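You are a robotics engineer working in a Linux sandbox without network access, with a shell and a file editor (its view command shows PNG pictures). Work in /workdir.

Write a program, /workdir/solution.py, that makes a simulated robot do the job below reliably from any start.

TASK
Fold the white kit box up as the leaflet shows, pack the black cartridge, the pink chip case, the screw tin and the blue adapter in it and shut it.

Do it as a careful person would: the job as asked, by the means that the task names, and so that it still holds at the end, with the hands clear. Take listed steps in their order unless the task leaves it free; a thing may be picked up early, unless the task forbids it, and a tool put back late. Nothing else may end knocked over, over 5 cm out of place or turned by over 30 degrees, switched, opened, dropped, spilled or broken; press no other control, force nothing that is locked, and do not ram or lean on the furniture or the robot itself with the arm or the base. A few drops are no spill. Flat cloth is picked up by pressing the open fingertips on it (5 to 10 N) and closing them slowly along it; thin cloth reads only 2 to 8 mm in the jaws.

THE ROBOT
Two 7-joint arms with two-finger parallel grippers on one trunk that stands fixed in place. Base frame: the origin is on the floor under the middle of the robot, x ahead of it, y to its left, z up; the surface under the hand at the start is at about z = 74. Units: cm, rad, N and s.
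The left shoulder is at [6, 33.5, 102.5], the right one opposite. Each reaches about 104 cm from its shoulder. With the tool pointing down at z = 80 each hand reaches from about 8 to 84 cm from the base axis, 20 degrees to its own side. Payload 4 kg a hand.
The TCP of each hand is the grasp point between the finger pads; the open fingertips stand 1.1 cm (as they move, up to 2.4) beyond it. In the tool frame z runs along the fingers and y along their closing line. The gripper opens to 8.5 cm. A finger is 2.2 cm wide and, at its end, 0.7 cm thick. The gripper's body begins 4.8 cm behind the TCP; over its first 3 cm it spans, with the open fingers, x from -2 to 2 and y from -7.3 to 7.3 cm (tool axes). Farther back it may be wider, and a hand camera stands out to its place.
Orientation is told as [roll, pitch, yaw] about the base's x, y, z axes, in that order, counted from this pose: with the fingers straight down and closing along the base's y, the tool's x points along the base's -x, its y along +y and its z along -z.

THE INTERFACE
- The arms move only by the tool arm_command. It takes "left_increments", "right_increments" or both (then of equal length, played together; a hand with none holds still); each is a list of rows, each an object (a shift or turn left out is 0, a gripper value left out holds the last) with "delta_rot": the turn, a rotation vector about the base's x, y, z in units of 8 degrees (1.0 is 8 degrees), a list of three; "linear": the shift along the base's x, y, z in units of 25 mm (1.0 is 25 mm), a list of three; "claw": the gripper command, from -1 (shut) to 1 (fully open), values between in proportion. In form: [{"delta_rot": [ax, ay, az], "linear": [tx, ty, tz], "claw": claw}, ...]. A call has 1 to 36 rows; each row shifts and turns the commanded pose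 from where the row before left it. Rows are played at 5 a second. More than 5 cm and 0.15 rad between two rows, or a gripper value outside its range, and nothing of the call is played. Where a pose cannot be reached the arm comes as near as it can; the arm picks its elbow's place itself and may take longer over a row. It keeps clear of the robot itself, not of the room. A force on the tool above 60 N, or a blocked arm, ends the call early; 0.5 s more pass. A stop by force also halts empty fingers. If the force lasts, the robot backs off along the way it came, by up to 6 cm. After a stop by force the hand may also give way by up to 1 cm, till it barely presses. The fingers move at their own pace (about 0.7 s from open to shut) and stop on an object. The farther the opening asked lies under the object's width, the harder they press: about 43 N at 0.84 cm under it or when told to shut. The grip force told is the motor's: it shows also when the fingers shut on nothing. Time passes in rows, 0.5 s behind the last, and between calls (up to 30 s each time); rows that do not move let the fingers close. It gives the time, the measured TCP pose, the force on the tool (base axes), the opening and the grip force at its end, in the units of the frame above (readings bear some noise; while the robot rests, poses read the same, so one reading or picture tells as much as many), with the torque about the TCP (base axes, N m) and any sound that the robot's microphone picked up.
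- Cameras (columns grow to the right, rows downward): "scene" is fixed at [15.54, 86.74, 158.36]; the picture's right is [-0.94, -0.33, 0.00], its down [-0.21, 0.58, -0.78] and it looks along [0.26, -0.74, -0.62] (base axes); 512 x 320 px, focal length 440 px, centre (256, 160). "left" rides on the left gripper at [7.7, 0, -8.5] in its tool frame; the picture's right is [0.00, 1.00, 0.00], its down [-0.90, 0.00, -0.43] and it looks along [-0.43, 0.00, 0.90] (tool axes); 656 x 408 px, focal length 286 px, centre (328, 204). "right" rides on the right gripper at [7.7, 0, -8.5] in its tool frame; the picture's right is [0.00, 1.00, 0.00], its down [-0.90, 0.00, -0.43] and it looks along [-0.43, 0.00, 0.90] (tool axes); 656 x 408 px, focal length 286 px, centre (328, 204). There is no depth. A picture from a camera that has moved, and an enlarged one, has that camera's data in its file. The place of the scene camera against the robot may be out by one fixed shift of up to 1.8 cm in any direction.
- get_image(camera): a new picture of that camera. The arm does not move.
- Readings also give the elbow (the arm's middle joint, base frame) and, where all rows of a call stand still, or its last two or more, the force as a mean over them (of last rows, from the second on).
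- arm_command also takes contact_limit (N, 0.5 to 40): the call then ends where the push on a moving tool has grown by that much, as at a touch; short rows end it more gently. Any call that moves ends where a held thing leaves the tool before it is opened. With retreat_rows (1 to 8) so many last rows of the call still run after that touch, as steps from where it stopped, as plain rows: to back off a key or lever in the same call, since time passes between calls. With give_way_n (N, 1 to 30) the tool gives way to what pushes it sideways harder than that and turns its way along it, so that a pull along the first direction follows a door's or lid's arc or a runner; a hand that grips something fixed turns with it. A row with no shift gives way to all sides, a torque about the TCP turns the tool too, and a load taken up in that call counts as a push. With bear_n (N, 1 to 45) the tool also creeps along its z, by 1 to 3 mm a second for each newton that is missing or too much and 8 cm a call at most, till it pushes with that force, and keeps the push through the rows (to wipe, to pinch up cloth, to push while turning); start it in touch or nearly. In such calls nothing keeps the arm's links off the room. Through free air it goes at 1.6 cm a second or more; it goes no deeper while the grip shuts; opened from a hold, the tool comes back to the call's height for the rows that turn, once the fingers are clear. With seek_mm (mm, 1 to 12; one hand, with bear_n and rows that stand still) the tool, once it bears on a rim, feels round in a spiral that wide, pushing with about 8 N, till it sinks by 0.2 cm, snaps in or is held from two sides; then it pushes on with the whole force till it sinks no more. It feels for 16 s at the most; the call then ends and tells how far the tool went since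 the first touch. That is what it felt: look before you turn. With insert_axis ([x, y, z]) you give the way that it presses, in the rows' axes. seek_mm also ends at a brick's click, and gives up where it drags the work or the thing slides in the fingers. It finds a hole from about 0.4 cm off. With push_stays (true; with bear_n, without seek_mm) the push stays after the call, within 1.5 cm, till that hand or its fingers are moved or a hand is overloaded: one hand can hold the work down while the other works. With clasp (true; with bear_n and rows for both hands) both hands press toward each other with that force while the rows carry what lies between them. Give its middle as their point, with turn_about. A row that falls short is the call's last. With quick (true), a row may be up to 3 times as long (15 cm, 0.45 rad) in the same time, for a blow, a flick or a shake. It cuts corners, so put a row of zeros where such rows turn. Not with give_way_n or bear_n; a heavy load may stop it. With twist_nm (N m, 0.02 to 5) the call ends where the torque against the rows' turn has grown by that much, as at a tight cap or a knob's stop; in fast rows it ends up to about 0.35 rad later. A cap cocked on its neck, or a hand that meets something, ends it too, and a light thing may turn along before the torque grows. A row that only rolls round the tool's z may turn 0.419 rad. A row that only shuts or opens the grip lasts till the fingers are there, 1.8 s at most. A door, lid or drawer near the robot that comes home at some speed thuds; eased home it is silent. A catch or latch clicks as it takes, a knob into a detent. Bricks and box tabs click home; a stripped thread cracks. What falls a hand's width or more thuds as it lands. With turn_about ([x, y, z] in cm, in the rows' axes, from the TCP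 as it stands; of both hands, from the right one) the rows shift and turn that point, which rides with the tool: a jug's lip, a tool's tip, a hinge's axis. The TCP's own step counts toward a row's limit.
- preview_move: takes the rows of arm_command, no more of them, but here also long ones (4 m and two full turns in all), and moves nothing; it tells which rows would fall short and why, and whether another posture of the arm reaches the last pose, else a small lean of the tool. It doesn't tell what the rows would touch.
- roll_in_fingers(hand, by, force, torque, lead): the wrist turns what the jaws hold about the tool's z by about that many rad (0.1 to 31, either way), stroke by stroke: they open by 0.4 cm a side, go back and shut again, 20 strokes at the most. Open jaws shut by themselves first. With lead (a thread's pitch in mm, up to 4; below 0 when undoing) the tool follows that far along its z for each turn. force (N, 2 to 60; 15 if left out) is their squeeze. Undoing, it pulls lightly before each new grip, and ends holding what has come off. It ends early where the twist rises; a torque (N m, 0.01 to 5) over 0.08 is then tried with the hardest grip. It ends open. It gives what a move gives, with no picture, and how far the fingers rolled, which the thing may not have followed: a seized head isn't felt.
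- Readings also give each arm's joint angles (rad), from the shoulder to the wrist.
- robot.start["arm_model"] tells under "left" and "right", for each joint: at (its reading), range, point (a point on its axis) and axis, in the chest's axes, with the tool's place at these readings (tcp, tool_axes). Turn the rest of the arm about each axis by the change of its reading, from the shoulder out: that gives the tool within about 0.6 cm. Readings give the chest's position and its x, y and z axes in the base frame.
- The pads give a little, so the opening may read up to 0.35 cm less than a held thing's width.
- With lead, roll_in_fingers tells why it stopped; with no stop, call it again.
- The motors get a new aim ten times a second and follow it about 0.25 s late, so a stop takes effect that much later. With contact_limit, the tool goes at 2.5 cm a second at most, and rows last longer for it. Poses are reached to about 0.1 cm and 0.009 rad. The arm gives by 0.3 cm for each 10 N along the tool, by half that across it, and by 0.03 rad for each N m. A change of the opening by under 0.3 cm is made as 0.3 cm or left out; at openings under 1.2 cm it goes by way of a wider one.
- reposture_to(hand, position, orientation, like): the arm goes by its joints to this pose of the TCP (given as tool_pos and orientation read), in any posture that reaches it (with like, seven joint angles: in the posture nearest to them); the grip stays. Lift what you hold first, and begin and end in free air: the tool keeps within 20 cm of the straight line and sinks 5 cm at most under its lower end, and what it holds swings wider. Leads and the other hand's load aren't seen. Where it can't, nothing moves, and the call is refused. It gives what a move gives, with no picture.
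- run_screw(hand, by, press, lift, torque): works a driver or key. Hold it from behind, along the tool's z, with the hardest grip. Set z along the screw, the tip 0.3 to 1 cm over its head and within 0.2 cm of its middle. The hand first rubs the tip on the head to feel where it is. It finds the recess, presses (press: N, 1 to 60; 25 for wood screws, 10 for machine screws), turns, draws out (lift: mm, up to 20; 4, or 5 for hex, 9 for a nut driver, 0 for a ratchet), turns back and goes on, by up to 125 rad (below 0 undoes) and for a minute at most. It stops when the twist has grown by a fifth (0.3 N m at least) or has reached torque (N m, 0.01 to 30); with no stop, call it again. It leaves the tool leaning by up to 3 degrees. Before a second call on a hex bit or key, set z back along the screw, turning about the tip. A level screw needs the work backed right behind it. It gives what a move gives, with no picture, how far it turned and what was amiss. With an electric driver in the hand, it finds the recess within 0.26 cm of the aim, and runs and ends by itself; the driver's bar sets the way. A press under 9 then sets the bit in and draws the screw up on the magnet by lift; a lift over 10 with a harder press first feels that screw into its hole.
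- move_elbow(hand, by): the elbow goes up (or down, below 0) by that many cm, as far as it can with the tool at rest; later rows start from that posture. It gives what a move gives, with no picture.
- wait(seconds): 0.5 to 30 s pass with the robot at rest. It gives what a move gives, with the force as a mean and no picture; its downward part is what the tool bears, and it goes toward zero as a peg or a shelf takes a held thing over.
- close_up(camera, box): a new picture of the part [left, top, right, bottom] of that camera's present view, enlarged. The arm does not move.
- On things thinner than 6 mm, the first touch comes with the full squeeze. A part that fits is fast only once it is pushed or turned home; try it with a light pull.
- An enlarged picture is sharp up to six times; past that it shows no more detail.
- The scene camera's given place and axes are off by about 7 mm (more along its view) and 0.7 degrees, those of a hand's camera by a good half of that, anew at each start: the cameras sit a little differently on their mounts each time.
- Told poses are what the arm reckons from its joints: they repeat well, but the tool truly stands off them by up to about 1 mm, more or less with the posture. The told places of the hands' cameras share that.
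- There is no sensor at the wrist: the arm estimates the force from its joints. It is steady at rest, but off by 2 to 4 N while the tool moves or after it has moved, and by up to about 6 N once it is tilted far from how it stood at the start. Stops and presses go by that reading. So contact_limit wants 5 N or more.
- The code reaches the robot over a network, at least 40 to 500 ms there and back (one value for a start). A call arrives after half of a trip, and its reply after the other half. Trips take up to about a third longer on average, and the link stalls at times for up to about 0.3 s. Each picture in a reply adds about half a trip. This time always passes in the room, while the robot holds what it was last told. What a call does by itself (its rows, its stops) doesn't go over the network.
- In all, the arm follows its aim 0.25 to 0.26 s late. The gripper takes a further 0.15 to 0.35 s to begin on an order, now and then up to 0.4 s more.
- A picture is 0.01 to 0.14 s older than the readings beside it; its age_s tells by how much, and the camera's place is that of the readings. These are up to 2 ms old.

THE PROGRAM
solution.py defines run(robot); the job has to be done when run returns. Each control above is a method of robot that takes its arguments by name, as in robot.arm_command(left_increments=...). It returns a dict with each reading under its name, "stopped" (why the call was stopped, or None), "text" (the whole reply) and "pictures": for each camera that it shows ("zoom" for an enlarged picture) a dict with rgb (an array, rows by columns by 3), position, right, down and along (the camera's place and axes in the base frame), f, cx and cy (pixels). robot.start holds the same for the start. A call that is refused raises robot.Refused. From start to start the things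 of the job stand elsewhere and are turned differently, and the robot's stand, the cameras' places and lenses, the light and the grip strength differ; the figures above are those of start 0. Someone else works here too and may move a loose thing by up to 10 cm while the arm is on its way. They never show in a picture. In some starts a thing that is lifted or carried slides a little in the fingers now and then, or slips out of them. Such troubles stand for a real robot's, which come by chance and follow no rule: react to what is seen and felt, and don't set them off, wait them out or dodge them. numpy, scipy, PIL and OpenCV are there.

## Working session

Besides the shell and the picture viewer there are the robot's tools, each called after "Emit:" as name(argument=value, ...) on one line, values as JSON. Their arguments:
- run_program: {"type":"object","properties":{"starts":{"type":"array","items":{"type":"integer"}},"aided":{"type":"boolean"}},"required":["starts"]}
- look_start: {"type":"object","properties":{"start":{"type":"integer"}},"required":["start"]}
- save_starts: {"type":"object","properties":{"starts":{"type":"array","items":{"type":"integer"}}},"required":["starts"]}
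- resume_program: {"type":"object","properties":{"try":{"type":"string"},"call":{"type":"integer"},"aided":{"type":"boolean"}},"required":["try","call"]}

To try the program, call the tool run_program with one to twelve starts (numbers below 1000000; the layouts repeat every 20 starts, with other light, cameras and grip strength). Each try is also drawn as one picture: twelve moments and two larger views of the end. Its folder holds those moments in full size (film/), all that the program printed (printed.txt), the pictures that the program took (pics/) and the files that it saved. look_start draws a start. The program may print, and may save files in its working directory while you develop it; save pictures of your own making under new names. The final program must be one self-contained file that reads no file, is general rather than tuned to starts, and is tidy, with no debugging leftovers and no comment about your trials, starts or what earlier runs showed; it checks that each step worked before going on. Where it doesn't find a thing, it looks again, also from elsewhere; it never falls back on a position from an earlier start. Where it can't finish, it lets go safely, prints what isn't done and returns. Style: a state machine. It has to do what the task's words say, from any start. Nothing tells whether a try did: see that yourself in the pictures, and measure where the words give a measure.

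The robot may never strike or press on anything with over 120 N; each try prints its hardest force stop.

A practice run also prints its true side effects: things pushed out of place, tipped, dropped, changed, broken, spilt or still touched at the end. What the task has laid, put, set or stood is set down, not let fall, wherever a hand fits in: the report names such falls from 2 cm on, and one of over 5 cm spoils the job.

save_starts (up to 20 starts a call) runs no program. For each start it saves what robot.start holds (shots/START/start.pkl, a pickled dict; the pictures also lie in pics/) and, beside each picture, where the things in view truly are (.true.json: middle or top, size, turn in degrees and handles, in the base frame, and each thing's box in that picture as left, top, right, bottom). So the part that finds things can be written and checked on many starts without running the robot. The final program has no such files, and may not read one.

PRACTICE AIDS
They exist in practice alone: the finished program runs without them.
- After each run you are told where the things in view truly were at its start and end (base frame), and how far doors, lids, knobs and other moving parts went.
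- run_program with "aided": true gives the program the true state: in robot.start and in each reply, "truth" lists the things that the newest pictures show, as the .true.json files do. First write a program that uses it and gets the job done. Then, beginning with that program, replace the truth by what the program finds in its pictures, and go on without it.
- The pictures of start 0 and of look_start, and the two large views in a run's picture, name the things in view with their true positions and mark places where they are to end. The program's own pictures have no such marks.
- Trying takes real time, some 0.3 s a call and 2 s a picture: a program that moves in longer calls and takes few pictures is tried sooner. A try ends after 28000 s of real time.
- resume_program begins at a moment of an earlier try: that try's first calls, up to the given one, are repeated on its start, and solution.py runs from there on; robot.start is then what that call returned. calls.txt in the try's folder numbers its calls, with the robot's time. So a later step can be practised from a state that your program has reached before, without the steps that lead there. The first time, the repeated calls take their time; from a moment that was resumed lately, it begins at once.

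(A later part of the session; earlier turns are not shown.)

View /tmp/in96.png

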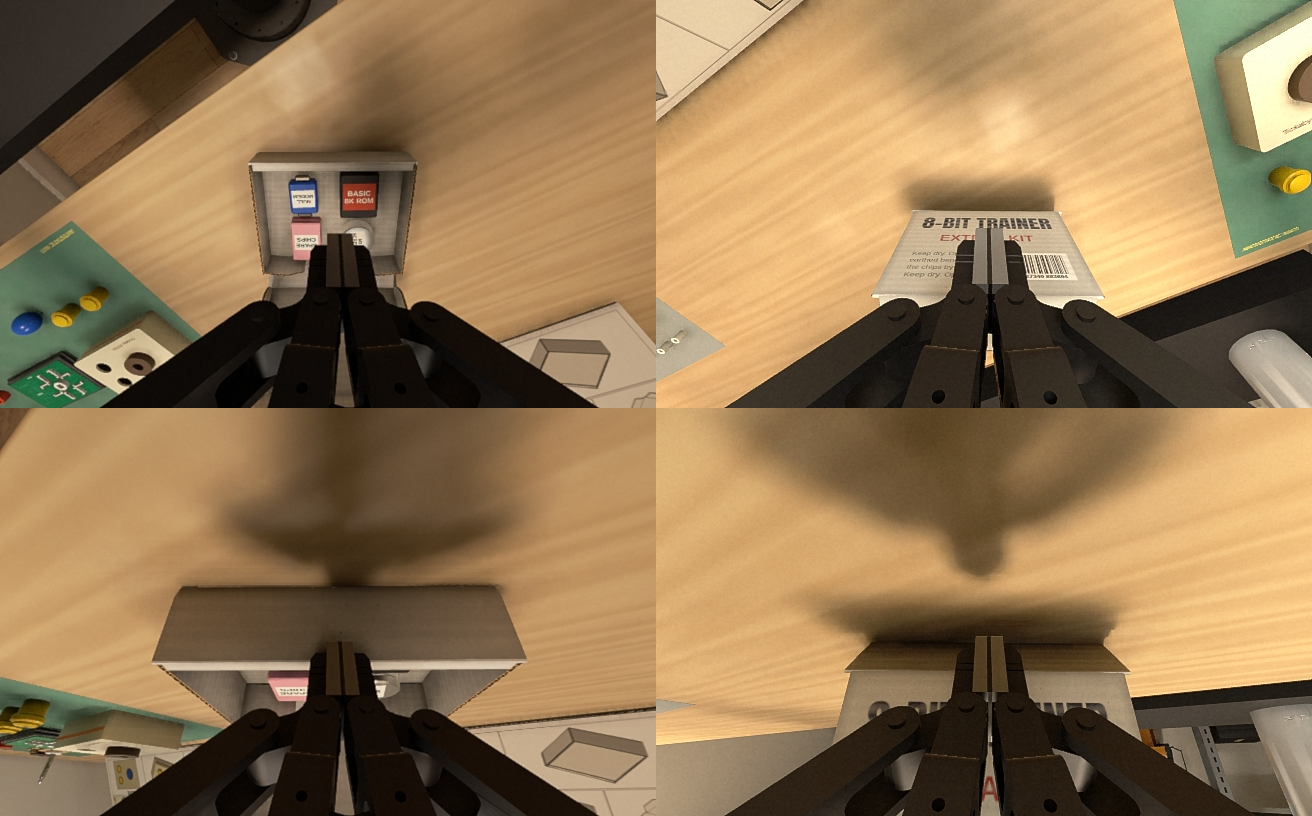

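View /workdir/runs/083_start95/film.png

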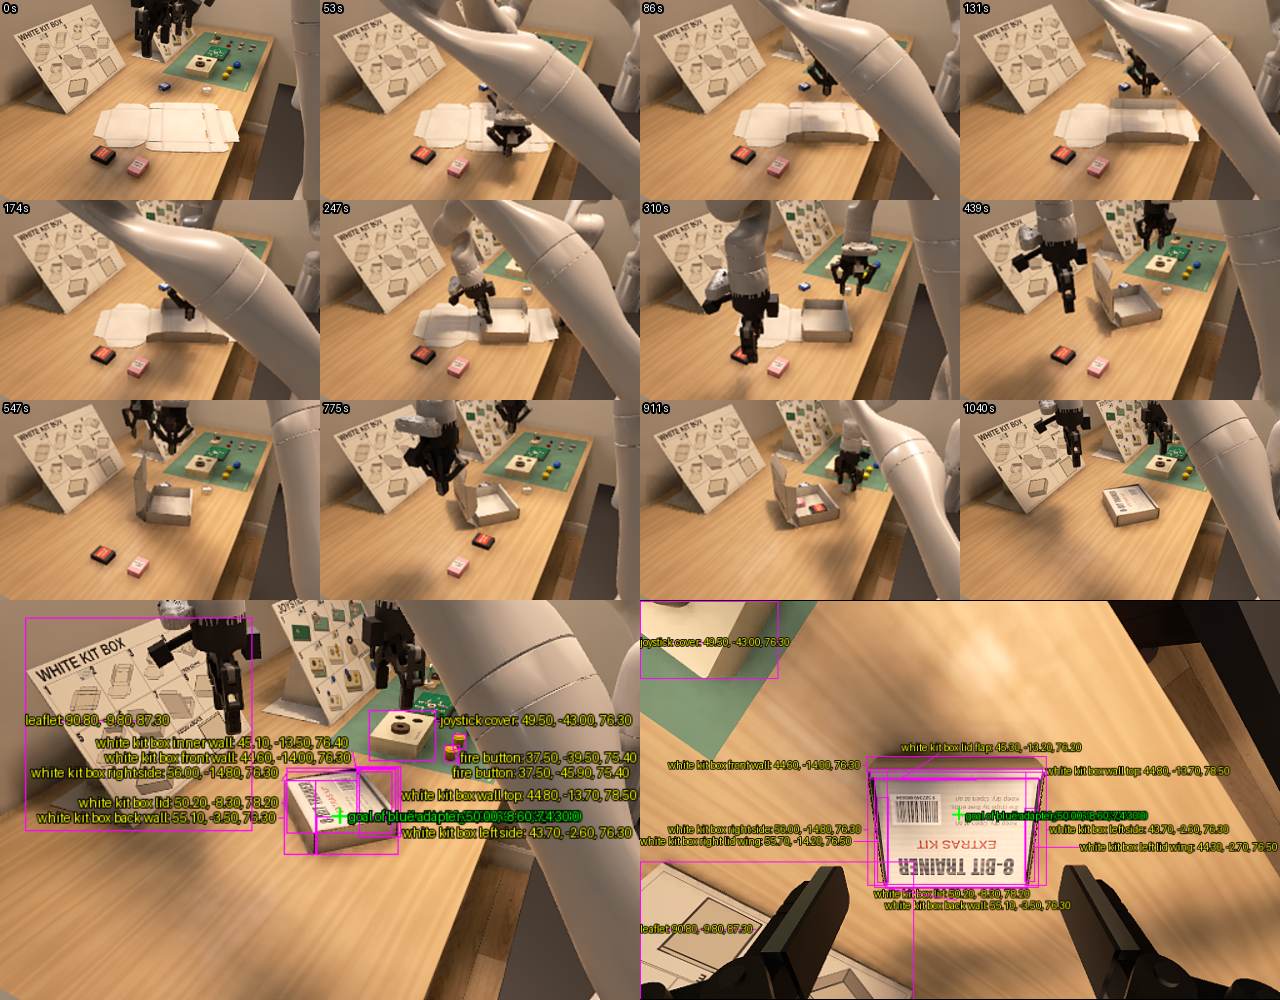

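Emit:
run_program(starts=[100,101,102,103,104,105,106,107,108,109], aided=false)

```text
start 100: the program ran to its end; ended at 1006 s after 387 calls; force stops 0; side effects: none; picture: runs/084_start100/film.png
truly, at the start (base frame, cm): white kit box middle [43.8, -5.9, 74.1], turned -100.0 degrees; black cartridge middle [61.0, 23.0, 74.9], turned -94.0 degrees; white kit box inside top [43.9, -5.9, 74.3], turned -100.0 degrees; pink chip case middle [54.3, 14.2, 75.0], turned -179.0 degrees; screw tin middle [54.4, -28.2, 75.0], turned 50.0 degrees; blue adapter middle [40.5, -24.5, 74.8], turned -69.0 degrees; white kit box right back ear middle [51.3, -18.2, 74.1], turned to 0.0 degrees (shut 90.0, open 0.0); white kit box right side middle [41.9, -16.6, 74.1], turned to 0.0 degrees (shut 90.0, open 0.0); white kit box right lid wing middle [60.7, -18.9, 74.1], turned to 0.0 degrees (shut 90.0, open 0.0); white kit box back wall middle [53.2, -7.6, 74.1], turned to -0.0 degrees (shut 90.0, open 0.0); white kit box lid middle [62.1, -9.1, 74.1], turned to 0.0 degrees (shut 90.0, open 0.0); white kit box right front ear middle [32.3, -14.8, 74.1], turned to -0.0 degrees (shut 90.0, open 0.0); white kit box left side middle [45.7, 4.8, 74.1], turned to 0.0 degrees (shut 90.0, open 0.0); white kit box left front ear middle [36.0, 6.4, 74.1], turned to -0.0 degrees (shut 90.0, open 0.0); white kit box left back ear middle [55.0, 3.1, 74.1], turned to 0.0 degrees (shut 90.0, open 0.0); white kit box lid flap middle [70.6, -10.6, 74.1], turned to 0.0 degrees (shut 90.0, open 0.0)
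truly, at the end (base frame, cm): white kit box inside top [39.4, -1.4, 74.3], turned -116.0 degrees; white kit box wall top middle [32.8, 1.7, 78.5], turned to 86.4 degrees (shut 90.0, open 0.0); white kit box inner wall middle [33.2, 1.5, 76.4], turned to 92.6 degrees (shut 90.0, open 0.0); white kit box front wall middle [32.5, 1.8, 76.3], turned to 89.3 degrees (shut 90.0, open 0.0); white kit box lid flap middle [33.5, 1.4, 76.3], turned to 88.5 degrees (shut 90.0, open 0.0); white kit box lid middle [39.7, -1.6, 78.3], turned to 91.7 degrees (shut 90.0, open 0.0); white kit box back wall middle [45.9, -4.6, 76.3], turned to 90.0 degrees (shut 90.0, open 0.0); white kit box right lid wing middle [36.0, -8.7, 76.6], turned to 97.3 degrees (shut 90.0, open 0.0); white kit box left lid wing middle [43.0, 5.8, 76.6], turned to 95.7 degrees (shut 90.0, open 0.0); white kit box right side middle [35.5, -9.2, 76.3], turned to 89.2 degrees (shut 90.0, open 0.0); white kit box left side middle [43.0, 6.5, 76.3], turned to 89.2 degrees (shut 90.0, open 0.0); leaflet middle [87.5, -1.7, 87.3], turned -91.0 degrees; joystick cover middle [49.5, -48.0, 76.3], turned -88.0 degrees
truly, parts that move: white kit box right back ear turns from 90 (shut) to 0 (open) degrees: 0 at the start, -27.9 to 145.4 on the way, 89.5 at the end; white kit box right side turns from 90 (shut) to 0 (open) degrees: 0 at the start, 0 to 146.6 on the way, 89.2 at the end; white kit box right lid wing turns from 90 (shut) to 0 (open) degrees: 0 at the start, -0.2 to 169.4 on the way, 97.3 at the end; white kit box back wall turns from 90 (shut) to 0 (open) degrees: -0 at the start, -0.1 to 90.6 on the way, 90 at the end; white kit box lid turns from 90 (shut) to 0 (open) degrees: 0 at the start, 0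 to 91.7 on the way, 91.7 at the end; white kit box right front ear turns from 90 (shut) to 0 (open) degrees: -0 at the start, -27.9 to 145.2 on the way, 89.5 at the end; white kit box left side turns from 90 (shut) to 0 (open) degrees: 0 at the start, 0 to 145.7 on the way, 89.2 at the end; white kit box left front ear turns from 90 (shut) to 0 (open) degrees: -0 at the start, -26.7 to 147.6 on the way, 89.5 at the end
The box is folded, packed and shut.

start 101: the program ran to its end; ended at 890 s after 402 calls; force stops 0; side effects: none; picture: runs/084_start101/film.png
truly, at the start (base frame, cm): white kit box middle [48.1, 2.3, 74.1], turned -125.0 degrees; black cartridge middle [74.3, 20.2, 74.9], turned 146.0 degrees; white kit box inside top [48.2, 2.2, 74.3], turned -125.0 degrees; pink chip case middle [52.9, 23.6, 75.0], turned -84.0 degrees; screw tin middle [49.2, -18.5, 75.0], turned 178.0 degrees; blue adapter middle [41.7, -22.3, 74.8], turned -99.0 degrees; white kit box right back ear middle [49.8, -12.0, 74.1], turned to 0.0 degrees (shut 90.0, open 0.0); white kit box right lid wing middle [58.0, -16.5, 74.1], turned to 0.0 degrees (shut 90.0, open 0.0); white kit box right side middle [41.9, -6.6, 74.1], turned to 0.0 degrees (shut 90.0, open 0.0); joystick cover middle [54.5, -38.0, 76.3], turned -88.0 degrees; white kit box lid middle [63.4, -8.3, 74.1], turned to 0.0 degrees (shut 90.0, open 0.0); fire button middle [42.5, -34.5, 75.4], turned -90.0 degrees; white kit box back wall middle [55.9, -3.2, 74.1], turned to -0.0 degrees (shut 90.0, open 0.0); white kit box left front ear middle [46.2, 16.7, 74.1], turned to -0.0 degrees (shut 90.0, open 0.0); white kit box front wall middle [40.2, 7.7, 74.1], turned to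 -0.0 degrees (shut 90.0, open 0.0); white kit box wall top middle [38.1, 9.1, 74.1], turned to -0.0 degrees (shut 90.0, open 0.0)
truly, at the end (base frame, cm): white kit box inside top [48.8, 3.2, 74.3], turned -131.0 degrees; white kit box wall top middle [43.3, 8.0, 78.5], turned to 86.0 degrees (shut 90.0, open 0.0); white kit box inner wall middle [43.6, 7.7, 76.4], turned to 93.0 degrees (shut 90.0, open 0.0); white kit box front wall middle [43.1, 8.2, 76.3], turned to 89.3 degrees (shut 90.0, open 0.0); white kit box lid flap middle [43.9, 7.5, 76.3], turned to 88.2 degrees (shut 90.0, open 0.0); white kit box lid middle [49.0, 2.9, 78.2], turned to 92.0 degrees (shut 90.0, open 0.0); white kit box back wall middle [54.2, -1.6, 76.3], turned to 90.0 degrees (shut 90.0, open 0.0); white kit box right lid wing middle [43.5, -2.9, 76.6], turned to 95.0 degrees (shut 90.0, open 0.0); white kit box left lid wing middle [54.2, 9.1, 76.6], turned to 95.3 degrees (shut 90.0, open 0.0); white kit box right side middle [42.9, -3.2, 76.3], turned to 89.3 degrees (shut 90.0, open 0.0); white kit box left side middle [54.4, 9.8, 76.3], turned to 89.3 degrees (shut 90.0, open 0.0); leaflet middle [93.5, -6.3, 87.3], turned -100.0 degrees; joystick cover middle [54.5, -38.0, 76.3], turned -88.0 degrees; fire button middle [42.5, -34.5, 75.4], turned -90.0 degrees; fire button middle [42.5, -40.9, 75.4], turned -90.0 degrees
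truly, parts that move: white kit box right back ear turns from 90 (shut) to 0 (open) degrees: 0 at the start, -18.3 to 144.3 on the way, 89.5 at the end; white kit box right lid wing turns from 90 (shut) to 0 (open) degrees: 0 at the start, 0 to 165.2 on the way, 95 at the end; white kit box right side turns from 90 (shut) to 0 (open) degrees: 0 at the start, 0 to 142.6 on the way, 89.3 at the end; white kit box lid turns from 90 (shut) to 0 (open) degrees: 0 at the start, 0 to 92 on the way, 92 at the end; white kit box back wall turns from 90 (shut) to 0 (open) degrees: -0 at the start, -0.1 to 90.6 on the way, 90 at the end; white kit box left front ear turns from 90 (shut) to 0 (open) degrees: -0 at the start, -21.4 to 146.1 on the way, 89.5 at the end; white kit box front wall turns from 90 (shut) to 0 (open) degrees: -0 at the start, -0.1 to 90.7 on the way, 89.3 at the end; white kit box wall top turns from 90 (shut) to 0 (open) degrees: -0 at the start, -0 to 98.5 on the way, 86 at the end
The box is folded, packed and shut.

start 102: the program ran to its end; ended at 866 s after 369 calls; force stops 0; side effects: none; picture: runs/084_start102/film.png
truly, at the start (base frame, cm): white kit box middle [40.0, 1.7, 74.1], turned -70.0 degrees; black cartridge middle [42.4, 26.7, 74.9], turned -58.0 degrees; white kit box inside top [40.1, 1.8, 74.3], turned -70.0 degrees; pink chip case middle [55.2, 27.5, 75.0], turned -51.0 degrees; screw tin middle [43.1, -23.8, 75.0], turned 172.0 degrees; blue adapter middle [32.4, -21.6, 74.8], turned 5.0 degrees; joystick cover middle [44.5, -38.0, 76.3], turned -88.0 degrees; white kit box right side middle [43.6, -8.5, 74.1], turned to 0.0 degrees (shut 90.0, open 0.0); white kit box right back ear middle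 [52.6, -5.3, 74.1], turned to 0.0 degrees (shut 90.0, open 0.0); white kit box right front ear middle [34.4, -11.8, 74.1], turned to -0.0 degrees (shut 90.0, open 0.0); white kit box left lid wing middle [54.5, 17.3, 74.1], turned to 0.0 degrees (shut 90.0, open 0.0); white kit box left back ear middle [45.3, 15.1, 74.1], turned to 0.0 degrees (shut 90.0, open 0.0); white kit box right lid wing middle [61.1, -1.2, 74.1], turned to 0.0 degrees (shut 90.0, open 0.0); white kit box left side middle [36.3, 11.9, 74.1], turned to 0.0 degrees (shut 90.0, open 0.0); white kit box lid middle [57.5, 8.0, 74.1], turned to 0.0 degrees (shut 90.0, open 0.0); white kit box back wall middle [49.0, 4.9, 74.1], turned to -0.0 degrees (shut 90.0, open 0.0)
truly, at the end (base frame, cm): white kit box inside top [41.2, 1.2, 74.3], turned -64.0 degrees; white kit box wall top middle [34.7, -2.0, 78.5], turned to 87.5 degrees (shut 90.0, open 0.0); white kit box front wall middle [34.4, -2.2, 76.3], turned to 89.3 degrees (shut 90.0, open 0.0); white kit box inner wall middle [35.0, -1.8, 76.4], turned to 91.6 degrees (shut 90.0, open 0.0); white kit box lid flap middle [35.3, -1.7, 76.2], turned to 87.9 degrees (shut 90.0, open 0.0); white kit box lid middle [41.5, 1.4, 78.2], turned to 92.3 degrees (shut 90.0, open 0.0); white kit box back wall middle [47.7, 4.4, 76.3], turned to 90.0 degrees (shut 90.0, open 0.0); white kit box left lid wing middle [37.7, 8.4, 76.6], turned to 97.1 degrees (shut 90.0, open 0.0); white kit box right lid wing middle [44.8, -5.9, 76.6], turned to 96.5 degrees (shut 90.0, open 0.0); white kit box left side middle [37.2, 8.9, 76.3], turned to 89.3 degrees (shut 90.0, open 0.0); white kit box right side middle [44.9, -6.6, 76.3], turned to 89.3 degrees (shut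 90.0, open 0.0); leaflet middle [84.6, -8.6, 87.3], turned -90.0 degrees; fire button middle [32.5, -34.5, 75.4], turned -90.0 degrees; joystick cover middle [44.5, -38.0, 76.3], turned -88.0 degrees
truly, parts that move: white kit box right side turns from 90 (shut) to 0 (open) degrees: 0 at the start, 0 to 145.4 on the way, 89.3 at the end; white kit box right back ear turns from 90 (shut) to 0 (open) degrees: 0 at the start, -25.8 to 143.3 on the way, 89.5 at the end; white kit box right front ear turns from 90 (shut) to 0 (open) degrees: -0 at the start, -25.8 to 144.1 on the way, 89.5 at the end; white kit box left lid wing turns from 90 (shut) to 0 (open) degrees: 0 at the start, 0 to 165.1 on the way, 97.1 at the end; white kit box left back ear turns from 90 (shut) to 0 (open) degrees: 0 at the start, -28.4 to 145.1 on the way, 89.5 at the end; white kit box right lid wing turns from 90 (shut) to 0 (open) degrees: 0 at the start, 0 to 164.3 on the way, 96.5 at the end; white kit box left side turns from 90 (shut) to 0 (open) degrees: 0 at the start, 0 to 146.8 on the way, 89.3 at the end; white kit box lid turns from 90 (shut) to 0 (open) degrees: 0 at the start, -0.1 to 92.3 on the way, 92.3 at the end
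The box is folded, packed and shut.

start 103: the program ran to its end; ended at 832 s after 392 calls; force stops 0; side effects: none; picture: runs/084_start103/film.png
truly, at the start (base frame, cm): white kit box middle [46.3, -1.2, 74.1], turned -83.0 degrees; black cartridge middle [62.5, 24.1, 74.9], turned 18.0 degrees; white kit box inside top [46.4, -1.2, 74.3], turned -83.0 degrees; pink chip case middle [46.8, 18.6, 75.0], turned -139.0 degrees; screw tin middle [61.7, -18.1, 75.0], turned -139.0 degrees; blue adapter middle [38.3, -22.3, 74.8], turned -29.0 degrees; white kit box right side middle [47.5, -12.0, 74.1], turned to 0.0 degrees (shut 90.0, open 0.0); white kit box right back ear middle [56.9, -10.9, 74.1], turned to 0.0 degrees (shut 90.0, open 0.0); white kit box right front ear middle [37.8, -13.1, 74.1], turned to -0.0 degrees (shut 90.0, open 0.0); white kit box left back ear middle [54.5, 10.6, 74.1], turned to 0.0 degrees (shut 90.0, open 0.0); white kit box left side middle [45.0, 9.5, 74.1], turned to 0.0 degrees (shut 90.0, open 0.0); joystick cover middle [49.5, -43.0, 76.3], turned -88.0 degrees; fire button middle [37.5, -39.5, 75.4], turned -90.0 degrees; white kit box left lid wing middle [63.9, 10.7, 74.1], turned to 0.0 degrees (shut 90.0, open 0.0); white kit box left front ear middle [35.3, 8.4, 74.1], turned to -0.0 degrees (shut 90.0, open 0.0); white kit box right lid wing middle [66.2, -8.8, 74.1], turned to 0.0 degrees (shut 90.0, open 0.0)
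truly, at the end (base frame, cm): white kit box inside top [49.2, -7.7, 74.3], turned -44.0 degrees; white kit box wall top middle [44.2, -12.9, 78.5], turned to 86.2 degrees (shut 90.0, open 0.0); white kit box inner wall middle [44.4, -12.7, 76.4], turned to 92.9 degrees (shut 90.0, open 0.0); white kit box front wall middle [43.9, -13.2, 76.3], turned to 89.3 degrees (shut 90.0, open 0.0); white kit box lid flap middle [44.7, -12.4, 76.3], turned to 88.4 degrees (shut 90.0, open 0.0); white kit box lid middle [49.5, -7.5, 78.2], turned to 91.8 degrees (shut 90.0, open 0.0); white kit box back wall middle [54.3, -2.5, 76.3], turned to 90.0 degrees (shut 90.0, open 0.0); white kit box right lid wing middle [55.1, -13.3, 76.6], turned to 93.3 degrees (shut 90.0, open 0.0); white kit box left lid wing middle [43.5, -2.0, 76.6], turned to 92.9 degrees (shut 90.0, open 0.0); white kit box right side middle [55.3, -13.9, 76.3], turned to 89.2 degrees (shut 90.0, open 0.0); white kit box left side middle [42.9, -1.8, 76.3], turned to 89.2 degrees (shut 90.0, open 0.0); leaflet middle [88.6, 6.9, 87.3], turned -81.0 degrees; joystick cover middle [49.5, -43.0, 76.3], turned -88.0 degrees
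truly, parts that move: white kit box right side turns from 90 (shut) to 0 (open) degrees: 0 at the start, 0 to 145 on the way, 89.2 at the end; white kit box right back ear turns from 90 (shut) to 0 (open) degrees: 0 at the start, -24.5 to 146.6 on the way, 89.5 at the end; white kit box right front ear turns from 90 (shut) to 0 (open) degrees: -0 at the start, -24.6 to 146 on the way, 89.5 at the end; white kit box left back ear turns from 90 (shut) to 0 (open) degrees: 0 at the start, -27.9 to 141.2 on the way, 89.5 at the end; white kit box left side turns from 90 (shut) to 0 (open) degrees: 0 at the start, -0.1 to 146.5 on the way, 89.2 at the end; white kit box left lid wing turns from 90 (shut) to 0 (open) degrees: 0 at the start, -0.3 to 163.3 on the way, 92.9 at the end; white kit box left front ear turns from 90 (shut) to 0 (open) degrees: -0 at the start, -27.9 to 145.4 on the way, 89.5 at the end; white kit box right lid wing turns from 90 (shut) to 0 (open) degrees: 0 at the start, 0 to 163.6 on the way, 93.3 at the end
The box is folded, packed and shut.

start 104: the program ran to its end; ended at 738 s after 369 calls; force stops 0; side effects: none; picture: runs/084_start104/film.png
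truly, at the start (base frame, cm): white kit box middle [44.4, 4.5, 74.1], turned -88.0 degrees; black cartridge middle [71.3, 33.9, 74.9], turned 173.0 degrees; white kit box inside top [44.6, 4.5, 74.3], turned -88.0 degrees; pink chip case middle [64.7, 25.0, 75.0], turned -37.0 degrees; screw tin middle [61.4, -12.4, 75.0], turned -100.0 degrees; blue adapter middle [40.3, -19.2, 74.8], turned -72.0 degrees; white kit box left back ear middle [53.6, 15.6, 74.1], turned to 0.0 degrees (shut 90.0, open 0.0); white kit box left side middle [44.1, 15.3, 74.1], turned to 0.0 degrees (shut 90.0, open 0.0); white kit box right back ear middle [54.3, -5.9, 74.1], turned to 0.0 degrees (shut 90.0, open 0.0); white kit box left lid wing middle [63.0, 15.0, 74.1], turned to 0.0 degrees (shut 90.0, open 0.0); white kit box right side middle [44.8, -6.3, 74.1], turned to 0.0 degrees (shut 90.0, open 0.0); white kit box right lid wing middle [63.6, -4.7, 74.1], turned to 0.0 degrees (shut 90.0, open 0.0); joystick cover middle [49.5, -33.0, 76.3], turned -88.0 degrees; white kit box left front ear middle [34.3, 15.0, 74.1], turned to -0.0 degrees (shut 90.0, open 0.0); white kit box back wall middle [54.0, 4.9, 74.1], turned to -0.0 degrees (shut 90.0, open 0.0); white kit box right front ear middle [35.0, -6.6, 74.1], turned to -0.0 degrees (shut 90.0, open 0.0)
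truly, at the end (base frame, cm): white kit box inside top [38.7, 2.5, 74.3], turned -67.0 degrees; white kit box wall top middle [32.0, -0.4, 78.5], turned to 86.5 degrees (shut 90.0, open 0.0); white kit box inner wall middle [32.4, -0.2, 76.4], turned to 92.5 degrees (shut 90.0, open 0.0); white kit box front wall middle [31.7, -0.5, 76.3], turned to 89.3 degrees (shut 90.0, open 0.0); white kit box lid middle [39.0, 2.6, 78.2], turned to 92.1 degrees (shut 90.0, open 0.0); white kit box lid flap middle [32.7, -0.1, 76.2], turned to 88.0 degrees (shut 90.0, open 0.0); white kit box back wall middle [45.4, 5.3, 76.3], turned to 90.0 degrees (shut 90.0, open 0.0); white kit box left lid wing middle [35.7, 10.0, 76.6], turned to 92.4 degrees (shut 90.0, open 0.0); white kit box right lid wing middle [42.0, -4.9, 76.6], turned to 92.9 degrees (shut 90.0, open 0.0); white kit box left side middle [35.2, 10.4, 76.3], turned to 89.3 degrees (shut 90.0, open 0.0); white kit box right side middle [42.0, -5.6, 76.3], turned to 89.3 degrees (shut 90.0, open 0.0); leaflet middle [86.4, 3.8, 87.3], turned -96.0 degrees; fire button middle [37.5, -29.5, 75.4], turned -90.0 degrees; fire button middle [37.5, -35.9, 75.4], turned -90.0 degrees; joystick cover middle [49.5, -33.0, 76.3], turned -88.0 degrees
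truly, parts that move: white kit box left back ear turns from 90 (shut) to 0 (open) degrees: 0 at the start, -27.8 to 144.7 on the way, 89.5 at the end; white kit box left side turns from 90 (shut) to 0 (open) degrees: 0 at the start, 0 to 146.1 on the way, 89.3 at the end; white kit box right back ear turns from 90 (shut) to 0 (open) degrees: 0 at the start, -26.5 to 146 on the way, 89.5 at the end; white kit box left lid wing turns from 90 (shut) to 0 (open) degrees: 0 at the start, -1.1 to 161.5 on the way, 92.4 at the end; white kit box right side turns from 90 (shut) to 0 (open) degrees: 0 at the start, 0 to 145.7 on the way, 89.3 at the end; white kit box right lid wing turns from 90 (shut) to 0 (open) degrees: 0 at the start, -0.5 to 161.4 on the way, 92.9 at the end; white kit box left front ear turns from 90 (shut) to 0 (open) degrees: -0 at the start, -27.9 to 147.3 on the way, 89.5 at the end; white kit box back wall turns from 90 (shut) to 0 (open) degrees: -0 at the start, -0.1 to 90.6 on the way, 90 at the end
The box is folded, packed and shut.

start 105: the program ran to its end; ended at 1041 s after 408 calls; force stops 0; side effects: none; picture: runs/084_start105/film.png
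truly, at the start (base frame, cm): white kit box middle [42.6, -6.8, 74.1], turned -79.0 degrees; black cartridge middle [38.6, 26.4, 74.9], turned -78.0 degrees; white kit box inside top [42.8, -6.8, 74.3], turned -79.0 degrees; pink chip case middle [54.4, 14.9, 75.0], turned 83.0 degrees; screw tin middle [51.4, -25.5, 75.0], turned 44.0 degrees; blue adapter middle [44.1, -25.9, 74.8], turned 17.0 degrees; joystick cover middle [49.5, -43.0, 76.3], turned -88.0 degrees; white kit box right back ear middle [54.0, -15.5, 74.1], turned to 0.0 degrees (shut 90.0, open 0.0); fire button middle [37.5, -39.5, 75.4], turned -90.0 degrees; white kit box right side middle [44.7, -17.4, 74.1], turned to 0.0 degrees (shut 90.0, open 0.0); fire button middle [37.5, -45.9, 75.4], turned -90.0 degrees; white kit box right lid wing middle [63.0, -12.8, 74.1], turned to 0.0 degrees (shut 90.0, open 0.0); white kit box right front ear middle [35.1, -19.3, 74.1], turned to -0.0 degrees (shut 90.0, open 0.0); white kit box left side middle [40.5, 3.8, 74.1], turned to 0.0 degrees (shut 90.0, open 0.0); white kit box left back ear middle [49.8, 5.6, 74.1], turned to 0.0 degrees (shut 90.0, open 0.0); joystick ball middle [35.5, -52.5, 75.6], turned -90.0 degrees
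truly, at the end (base frame, cm): white kit box inside top [38.7, -3.0, 74.3], turned -114.0 degrees; white kit box wall top middle [32.1, 0.0, 78.5], turned to 87.8 degrees (shut 90.0, open 0.0); white kit box front wall middle [31.8, 0.1, 76.3], turned to 89.3 degrees (shut 90.0, open 0.0); white kit box inner wall middle [32.4, -0.2, 76.4], turned to 91.3 degrees (shut 90.0, open 0.0); white kit box lid flap middle [32.8, -0.3, 76.2], turned to 86.7 degrees (shut 90.0, open 0.0); white kit box lid middle [39.1, -3.2, 78.2], turned to 93.3 degrees (shut 90.0, open 0.0); white kit box back wall middle [45.4, -6.0, 76.3], turned to 89.0 degrees (shut 90.0, open 0.0); white kit box right lid wing middle [35.6, -10.4, 76.5], turned to 95.2 degrees (shut 90.0, open 0.0); white kit box left lid wing middle [42.2, 4.3, 76.5], turned to 95.4 degrees (shut 90.0, open 0.0); white kit box right side middle [35.0, -10.8, 76.3], turned to 89.3 degrees (shut 90.0, open 0.0); white kit box left side middle [42.1, 5.0, 76.3], turned to 89.5 degrees (shut 90.0, open 0.0); joystick cover middle [49.5, -43.0, 76.3], turned -88.0 degrees; leaflet middle [89.2, 6.3, 87.3], turned -93.0 degrees; fire button middle [37.5, -39.5, 75.4], turned -90.0 degrees
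truly, parts that move: white kit box right back ear turns from 90 (shut) to 0 (open) degrees: 0 at the start, -29.5 to 143 on the way, 89.4 at the end; white kit box right side turns from 90 (shut) to 0 (open) degrees: 0 at the start, -0.1 to 147.1 on the way, 89.3 at the end; white kit box right lid wing turns from 90 (shut) to 0 (open) degrees: 0 at the start, -0.8 to 165.5 on the way, 95.2 at the end; white kit box right front ear turns from 90 (shut) to 0 (open) degrees: -0 at the start, -29.6 to 143.4 on the way, 89.5 at the end; white kit box left side turns from 90 (shut) to 0 (open) degrees: 0 at the start, 0 to 147.1 on the way, 89.5 at the end; white kit box left back ear turns from 90 (shut) to 0 (open) degrees: 0 at the start, -29.6 to 148.7 on the way, 89.5 at the end; white kit box front wall turns from 90 (shut) to 0 (open) degrees: -0 at the start, -0.1 to 90.7 on the way, 89.3 at the end; white kit box wall top turns from 90 (shut) to 0 (open) degrees: -0 at the start, -0 to 98.6 on the way, 87.8 at the end
roll the front wall: the box is not seen where it should be
The box is folded, packed and shut.

start 106: the program ran to its end; ended at 1124 s after 457 calls; force stops 1, the hardest at 60 N; side effects: none; picture: runs/084_start106/film.png
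truly, at the start (base frame, cm): white kit box middle [41.1, 6.1, 74.2], turned 16.0 degrees; black cartridge middle [61.6, 12.4, 74.9], turned 52.0 degrees; white kit box inside top [41.1, 6.3, 74.3], turned 16.0 degrees; pink chip case middle [57.3, 26.7, 75.0], turned 61.0 degrees; screw tin middle [68.5, -22.0, 75.0], turned -26.0 degrees; blue adapter middle [51.5, -30.3, 74.8], turned 10.0 degrees; white kit box inner wall middle [45.1, -7.8, 74.2], turned to 0.0 degrees (shut 90.0, open 0.0); white kit box wall top middle [44.4, -5.5, 74.2], turned to 0.0 degrees (shut 90.0, open 0.0); white kit box front wall middle [43.7, -3.1, 74.2], turned to -0.0 degrees (shut 90.0, open 0.0); white kit box right front ear middle [54.2, -0.4, 74.2], turned to -0.0 degrees (shut 90.0, open 0.0); white kit box right back ear middle [48.9, 18.2, 74.2], turned to 0.0 degrees (shut 90.0, open 0.0); white kit box right lid wing middle [45.4, 27.0, 74.1], turned to 0.0 degrees (shut 90.0, open 0.0); white kit box left front ear middle [33.4, -6.2, 74.2], turned to -0.0 degrees (shut 90.0, open 0.0); white kit box right side middle [51.5, 9.1, 74.2], turned to -0.0 degrees (shut 90.0, open 0.0); white kit box back wall middle [38.5, 15.3, 74.2], turned to -0.1 degrees (shut 90.0, open 0.0); white kit box lid middle [36.1, 24.0, 74.1], turned to 0.1 degrees (shut 90.0, open 0.0)
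truly, at the end (base frame, cm): white kit box inside top [40.5, 1.4, 74.3], turned -59.0 degrees; white kit box wall top middle [34.3, -2.3, 78.5], turned to 86.4 degrees (shut 90.0, open 0.0); white kit box inner wall middle [34.6, -2.1, 76.4], turned to 92.6 degrees (shut 90.0, open 0.0); white kit box front wall middle [34.0, -2.5, 76.3], turned to 89.3 degrees (shut 90.0, open 0.0); white kit box lid flap middle [34.9, -2.0, 76.3], turned to 88.2 degrees (shut 90.0, open 0.0); white kit box lid middle [40.8, 1.6, 78.2], turned to 91.9 degrees (shut 90.0, open 0.0); white kit box back wall middle [46.7, 5.1, 76.3], turned to 89.8 degrees (shut 90.0, open 0.0); white kit box left lid wing middle [36.5, 8.4, 76.6], turned to 93.7 degrees (shut 90.0, open 0.0); white kit box right lid wing middle [44.8, -5.5, 76.6], turned to 93.2 degrees (shut 90.0, open 0.0); white kit box left side middle [35.9, 8.8, 76.3], turned to 89.2 degrees (shut 90.0, open 0.0); white kit box right side middle [44.8, -6.1, 76.3], turned to 89.2 degrees (shut 90.0, open 0.0); leaflet middle [87.5, -10.3, 87.3], turned -84.0 degrees
truly, parts that move: white kit box inner wall turns from 90 (shut) to 0 (open) degrees: 0 at the start, -0.1 to 104.2 on the way, 92.6 at the end; white kit box wall top turns from 90 (shut) to 0 (open) degrees: 0 at the start, 0 to 98.4 on the way, 86.4 at the end; white kit box front wall turns from 90 (shut) to 0 (open) degrees: -0 at the start, -0.1 to 90.7 on the way, 89.3 at the end; white kit box right front ear turns from 90 (shut) to 0 (open) degrees: -0 at the start, -18.8 to 143.8 on the way, 89.5 at the end; white kit box right back ear turns from 90 (shut) to 0 (open) degrees: 0 at the start, -18.7 to 146.3 on the way, 89.5 at the end; white kit box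 right lid wing turns from 90 (shut) to 0 (open) degrees: 0 at the start, -1.1 to 162.5 on the way, 93.2 at the end; white kit box left front ear turns from 90 (shut) to 0 (open) degrees: -0 at the start, -23.1 to 146.9 on the way, 89.5 at the end; white kit box right side turns from 90 (shut) to 0 (open) degrees: -0 at the start, -0 to 142.9 on the way, 89.2 at the end
raise the lid: a move was stopped (stopped in row 6 (right hand): the force on the tool passed its limit at 60 N (the readings are from after the stop); the commanded pose is now the measured one)
pack a part: a move was stopped (stopped in row 6 (left hand): the held thing left the tool; the commanded pose is now the measured one)
pack a part: the pink chip case is no longer where it was
The box is folded, packed and shut.

start 107: the program ran to its end; ended at 892 s after 417 calls; force stops 0; side effects: none; picture: runs/084_start107/film.png
truly, at the start (base frame, cm): white kit box middle [53.7, -4.5, 74.1], turned -90.0 degrees; black cartridge middle [60.9, 31.5, 74.9], turned 87.0 degrees; white kit box inside top [53.9, -4.5, 74.3], turned -90.0 degrees; pink chip case middle [83.2, 9.2, 75.0], turned -11.0 degrees; screw tin middle [58.4, -27.1, 75.0], turned -31.0 degrees; blue adapter middle [44.6, -25.2, 74.8], turned -136.0 degrees; white kit box left side middle [53.8, 6.3, 74.1], turned to 0.0 degrees (shut 90.0, open 0.0); fire button middle [47.5, -39.5, 75.4], turned -90.0 degrees; white kit box left front ear middle [44.0, 6.3, 74.1], turned to -0.0 degrees (shut 90.0, open 0.0); white kit box left back ear middle [63.3, 6.2, 74.1], turned to 0.0 degrees (shut 90.0, open 0.0); white kit box right front ear middle [43.9, -15.3, 74.1], turned to -0.0 degrees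 (shut 90.0, open 0.0); white kit box right side middle [53.7, -15.3, 74.1], turned to 0.0 degrees (shut 90.0, open 0.0); joystick cover middle [59.5, -43.0, 76.3], turned -88.0 degrees; fire button middle [47.5, -45.9, 75.4], turned -90.0 degrees; white kit box front wall middle [44.1, -4.5, 74.1], turned to -0.0 degrees (shut 90.0, open 0.0); white kit box right back ear middle [63.2, -15.4, 74.1], turned to 0.0 degrees (shut 90.0, open 0.0)
truly, at the end (base frame, cm): white kit box inside top [50.0, 3.9, 74.3], turned -138.0 degrees; white kit box wall top middle [45.1, 9.3, 78.5], turned to 85.9 degrees (shut 90.0, open 0.0); white kit box inner wall middle [45.4, 9.0, 76.4], turned to 93.2 degrees (shut 90.0, open 0.0); white kit box front wall middle [44.9, 9.6, 76.3], turned to 89.3 degrees (shut 90.0, open 0.0); white kit box lid flap middle [45.6, 8.8, 76.3], turned to 88.4 degrees (shut 90.0, open 0.0); white kit box lid middle [50.2, 3.6, 78.2], turned to 91.8 degrees (shut 90.0, open 0.0); white kit box back wall middle [54.8, -1.5, 76.3], turned to 89.9 degrees (shut 90.0, open 0.0); white kit box right lid wing middle [44.0, -1.6, 76.6], turned to 92.8 degrees (shut 90.0, open 0.0); white kit box left lid wing middle [56.1, 9.2, 76.6], turned to 92.7 degrees (shut 90.0, open 0.0); white kit box right side middle [43.4, -1.8, 76.3], turned to 89.2 degrees (shut 90.0, open 0.0); white kit box left side middle [56.3, 9.8, 76.3], turned to 89.2 degrees (shut 90.0, open 0.0); joystick cover middle [59.5, -43.0, 76.3], turned -88.0 degrees; fire button middle [47.5, -39.5, 75.4], turned -90.0 degrees; leaflet middle [99.7, -3.3, 87.3], turned -96.0 degrees
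truly, parts that move: white kit box left side turns from 90 (shut) to 0 (open) degrees: 0 at the start, 0 to 144.9 on the way, 89.2 at the end; white kit box left front ear turns from 90 (shut) to 0 (open) degrees: -0 at the start, -24.5 to 147 on the way, 89.5 at the end; white kit box left back ear turns from 90 (shut) to 0 (open) degrees: 0 at the start, -24.5 to 147.2 on the way, 89.5 at the end; white kit box right front ear turns from 90 (shut) to 0 (open) degrees: -0 at the start, -24 to 143.2 on the way, 89.5 at the end; white kit box right side turns from 90 (shut) to 0 (open) degrees: 0 at the start, 0 to 144.7 on the way, 89.2 at the end; white kit box front wall turns from 90 (shut) to 0 (open) degrees: -0 at the start, -0.1 to 90.7 on the way, 89.3 at the end; white kit box right back ear turns from 90 (shut) to 0 (open) degrees: 0 at the start, -24 to 144.4 on the way, 90.1 at the end; white kit box inner wall turns from 90 (shut) to 0 (open) degrees: 0 at the start, 0 to 103.3 on the way, 93.2 at the end
The box is folded, packed and shut.

start 108: the program ran to its end; ended at 623 s after 258 calls; force stops 0; side effects: none; picture: runs/084_start108/film.png
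truly, at the start (base frame, cm): white kit box middle [53.6, -8.6, 74.1], turned -110.0 degrees; black cartridge middle [52.4, 17.5, 74.9], turned -164.0 degrees; white kit box inside top [53.8, -8.6, 74.3], turned -110.0 degrees; pink chip case middle [72.5, 21.5, 75.0], turned -19.0 degrees; screw tin middle [62.7, -30.9, 75.0], turned -146.0 degrees; blue adapter middle [46.8, -35.5, 74.8], turned 154.0 degrees; fire button middle [47.5, -44.5, 75.4], turned -90.0 degrees; joystick cover middle [59.5, -48.0, 76.3], turned -88.0 degrees; fire button middle [47.5, -50.9, 75.4], turned -90.0 degrees; white kit box right back ear middle [58.8, -22.0, 74.1], turned to 0.0 degrees (shut 90.0, open 0.0); white kit box right side middle [49.9, -18.7, 74.1], turned to 0.0 degrees (shut 90.0, open 0.0); joystick ball middle [45.5, -57.5, 75.6], turned -90.0 degrees; white kit box left front ear middle [48.2, 5.0, 74.1], turned to -0.0 degrees (shut 90.0, open 0.0); white kit box right lid wing middle [68.0, -24.4, 74.1], turned to 0.0 degrees (shut 90.0, open 0.0); white kit box right front ear middle [40.7, -15.3, 74.1], turned to -0.0 degrees (shut 90.0, open 0.0); white kit box inner wall middle [40.0, -3.5, 74.1], turned to 0.0 degrees (shut 90.0, open 0.0)
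truly, at the end (base frame, cm): white kit box middle [47.3, 1.1, 74.1], turned -128.0 degrees; black cartridge middle [52.4, 17.5, 74.9], turned -164.0 degrees; white kit box inside top [47.5, 1.0, 74.3], turned -128.0 degrees; pink chip case middle [72.5, 21.5, 75.0], turned -19.0 degrees; screw tin middle [62.7, -30.9, 75.0], turned -146.0 degrees; blue adapter middle [46.8, -35.5, 74.8], turned 154.0 degrees; white kit box lid flap middle [57.6, -6.9, 89.9], turned to 31.7 degrees (shut 90.0, open 0.0); white kit box wall top middle [41.7, 5.5, 78.5], turned to 87.3 degrees (shut 90.0, open 0.0); white kit box inner wall middle [42.0, 5.3, 76.4], turned to 91.7 degrees (shut 90.0, open 0.0); white kit box front wall middle [41.5, 5.7, 76.3], turned to 89.3 degrees (shut 90.0, open 0.0); white kit box lid middle [57.3, -6.7, 81.5], turned to 74.5 degrees (shut 90.0, open 0.0); white kit box left side middle [52.7, 8.0, 76.3], turned to 89.7 degrees (shut 90.0, open 0.0); white kit box right side middle [42.0, -5.7, 76.3], turned to 89.5 degrees (shut 90.0, open 0.0); white kit box right lid wing middle [51.3, -14.5, 81.8], turned to -0.7 degrees (shut 90.0, open 0.0); white kit box left lid wing middle [63.4, 1.0, 81.8], turned to -0.7 degrees (shut 90.0, open 0.0); white kit box left back ear middle [57.1, 1.4, 76.3], turned to 80.2 degrees (shut 90.0, open 0.0)
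truly, parts that move: white kit box right back ear turns from 90 (shut) to 0 (open) degrees: 0 at the start, -27.9 to 143.3 on the way, 89.4 at the end; white kit box right side turns from 90 (shut) to 0 (open) degrees: 0 at the start, 0 to 146.5 on the way, 89.5 at the end; white kit box left front ear turns from 90 (shut) to 0 (open) degrees: -0 at the start, -20.6 to 148.3 on the way, 89.5 at the end; white kit box right lid wing turns from 90 (shut) to 0 (open) degrees: 0 at the start, -0.7 to 0.2 on the way, -0.7 at the end; white kit box right front ear turns from 90 (shut) to 0 (open) degrees: -0 at the start, -27.9 to 144.7 on the way, 89.5 at the end; white kit box inner wall turns from 90 (shut) to 0 (open) degrees: 0 at the start, -0.2 to 107.5 on the way, 91.7 at the end; white kit box front wall turns from 90 (shut) to 0 (open) degrees: -0 at the start, -0.1 to 90.7 on the way, 89.3 at the end; white kit box wall top turns from 90 (shut) to 0 (open) degrees: -0 at the start, -0 to 98.5 on the way, 87.3 at the end
Not done: gave up at 'raise the lid'. The next step would be to raise the lid; not packed: black cartridge, pink chip case, screw tin, blue adapter; the lid is not shut.

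start 109: the program ran to its end; ended at 1048 s after 409 calls; force stops 0; side effects: none; picture: runs/084_start109/film.png
truly, at the start (base frame, cm): white kit box middle [37.9, -13.0, 74.1], turned -102.0 degrees; black cartridge middle [34.7, 15.0, 74.9], turned -150.0 degrees; white kit box inside top [38.0, -13.1, 74.3], turned -102.0 degrees; pink chip case middle [55.5, 3.3, 75.0], turned -135.0 degrees; screw tin middle [51.9, -35.4, 75.0], turned -144.0 degrees; blue adapter middle [29.5, -32.4, 74.8], turned 1.0 degrees; white kit box left side middle [40.2, -2.4, 74.1], turned to 0.0 degrees (shut 90.0, open 0.0); white kit box left back ear middle [49.5, -4.5, 74.1], turned to 0.0 degrees (shut 90.0, open 0.0); white kit box left front ear middle [30.6, -0.4, 74.1], turned to -0.0 degrees (shut 90.0, open 0.0); joystick cover middle [44.5, -48.0, 76.3], turned -88.0 degrees; white kit box left lid wing middle [58.4, -7.5, 74.1], turned to 0.0 degrees (shut 90.0, open 0.0); white kit box back wall middle [47.2, -15.1, 74.1], turned to -0.0 degrees (shut 90.0, open 0.0); white kit box right lid wing middle [54.2, -26.7, 74.1], turned to 0.0 degrees (shut 90.0, open 0.0); white kit box right back ear middle [44.8, -25.6, 74.1], turned to 0.0 degrees (shut 90.0, open 0.0); white kit box front wall middle [28.5, -11.0, 74.1], turned to -0.0 degrees (shut 90.0, open 0.0); white kit box lid middle [56.1, -17.0, 74.1], turned to 0.0 degrees (shut 90.0, open 0.0)
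truly, at the end (base frame, cm): white kit box inside top [39.1, -8.1, 74.3], turned -118.0 degrees; white kit box wall top middle [32.7, -4.7, 78.5], turned to 86.0 degrees (shut 90.0, open 0.0); white kit box front wall middle [32.4, -4.5, 76.3], turned to 89.3 degrees (shut 90.0, open 0.0); white kit box inner wall middle [33.1, -4.9, 76.4], turned to 93.0 degrees (shut 90.0, open 0.0); white kit box lid flap middle [33.4, -5.0, 76.2], turned to 87.8 degrees (shut 90.0, open 0.0); white kit box lid middle [39.4, -8.3, 78.2], turned to 92.4 degrees (shut 90.0, open 0.0); white kit box back wall middle [45.5, -11.5, 76.3], turned to 89.8 degrees (shut 90.0, open 0.0); white kit box left lid wing middle [43.1, -1.1, 76.6], turned to 95.2 degrees (shut 90.0, open 0.0); white kit box right side middle [34.9, -15.7, 76.3], turned to 89.3 degrees (shut 90.0, open 0.0); white kit box left side middle [43.1, -0.4, 76.3], turned to 89.3 degrees (shut 90.0, open 0.0); leaflet middle [86.7, -17.6, 87.3], turned -94.0 degrees; joystick cover middle [44.5, -48.0, 76.3], turned -88.0 degrees; fire button middle [32.5, -44.5, 75.4], turned -90.0 degrees
truly, parts that move: white kit box left side turns from 90 (shut) to 0 (open) degrees: 0 at the start, 0 to 146.6 on the way, 89.3 at the end; white kit box left back ear turns from 90 (shut) to 0 (open) degrees: 0 at the start, -27.9 to 144.2 on the way, 89.5 at the end; white kit box left front ear turns from 90 (shut) to 0 (open) degrees: -0 at the start, -27.9 to 144.4 on the way, 89.5 at the end; white kit box left lid wing turns from 90 (shut) to 0 (open) degrees: 0 at the start, -0.5 to 165.8 on the way, 95.2 at the end; white kit box back wall turns from 90 (shut) to 0 (open) degrees: -0 at the start, -0.1 to 90.6 on the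 way, 89.8 at the end; white kit box right lid wing turns from 90 (shut) to 0 (open) degrees: 0 at the start, 0 to 162.1 on the way, 93.3 at the end; white kit box right back ear turns from 90 (shut) to 0 (open) degrees: 0 at the start, -26.4 to 145.5 on the way, 89.5 at the end; white kit box front wall turns from 90 (shut) to 0 (open) degrees: -0 at the start, -0 to 90.7 on the way, 89.3 at the end
pack a part: the black cartridge is no longer where it was
The box is folded, packed and shut.
```

```bash
cd /workdir; cat runs/084_start108/printed.txt; wc -l runs/084_start108/calls.txt; tail -110 runs/084_start108/calls.txt | cut -c1-170; ls src; wc -l src/*
```

```text
Not done: gave up at 'raise the lid'. The next step would be to raise the lid; not packed: black cartridge, pink chip case, screw tin, blue adapter; the lid is not shut.
258 runs/084_start108/calls.txt
149 325.7 s arm_command
150 328.7 s arm_command
151 328.8 s get_image
152 329.1 s get_image
153 346.5 s arm_command
154 346.6 s get_image
155 346.9 s get_image
156 348.4 s arm_command
157 353.2 s arm_command
158 354.8 s arm_command
159 359.1 s arm_command
160 360.7 s arm_command
161 362.1 s arm_command
162 362.2 s get_image
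163 362.4 s get_image
164 369.3 s arm_command
165 369.4 s get_image
166 369.7 s get_image
167 371.5 s arm_command
168 374.7 s arm_command
169 376.7 s arm_command
170 376.8 s get_image
171 377.1 s get_image
172 379.3 s arm_command
173 380.3 s arm_command
174 381.9 s arm_command
175 383.8 s arm_command
176 385.6 s arm_command
177 389.6 s arm_command
178 391.6 s arm_command
179 393.3 s arm_command
180 395.4 s arm_command
181 395.5 s get_image
182 395.8 s get_image
183 400.9 s arm_command
184 401.0 s get_image
185 401.3 s get_image
186 404.5 s arm_command
187 406.9 s arm_command
188 409.2 s arm_command
189 412.6 s arm_command
190 423.5 s arm_command
191 425.4 s arm_command
192 429.8 s arm_command
193 432.4 s arm_command
194 436.2 s arm_command
195 440.7 s arm_command
196 443.7 s arm_command
197 445.8 s arm_command
198 451.1 s arm_command
199 455.7 s arm_command
200 458.6 s arm_command
201 459.6 s arm_command
202 462.3 s arm_command
203 462.4 s get_image
204 462.7 s get_image
205 473.6 s arm_command
206 473.7 s get_image
207 473.9 s get_image
208 478.0 s arm_command
209 480.4 s arm_command
210 482.6 s arm_command
211 486.1 s arm_command
212 489.9 s arm_command
213 494.4 s arm_command
214 497.4 s arm_command
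215 499.4 s arm_command
216 504.7 s arm_command
217 509.3 s arm_command
218 512.9 s arm_command
219 513.9 s arm_command
220 516.5 s arm_command
221 516.6 s get_image
222 516.9 s get_image
223 527.9 s arm_command
224 528.0 s get_image
225 528.3 s get_image
226 532.3 s arm_command
227 534.7 s arm_command
228 536.9 s arm_command
229 541.2 s arm_command
230 545.0 s arm_command
231 550.2 s arm_command
232 553.2 s arm_command
233 555.3 s arm_command
234 560.5 s arm_command
235 565.1 s arm_command
236 567.6 s arm_command
237 568.7 s arm_command
238 571.3 s arm_command
239 571.4 s get_image
240 571.7 s get_image
241 582.5 s arm_command
242 582.7 s get_image
243 582.9 s get_image
244 585.4 s arm_command
245 587.8 s arm_command
246 590.0 s arm_command
247 593.6 s arm_command
248 597.4 s arm_command
249 601.8 s arm_command
250 604.9 s arm_command
251 606.9 s arm_command
252 612.1 s arm_command
253 616.7 s arm_command
254 619.2 s arm_command
255 620.2 s arm_command
256 622.8 s arm_command
257 622.9 s get_image
258 623.2 s get_image
1_base.py
2_arms.py
3_box.py
4_eyes.py
5_plan.py
6_stance.py
7_job.py
dev.py
stub.py
    70 src/1_base.py
   258 src/2_arms.py
   141 src/3_box.py
   639 src/4_eyes.py
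   276 src/5_plan.py
   347 src/6_stance.py
   346 src/7_job.py
   101 src/dev.py
    32 src/stub.py
  2210 total
```

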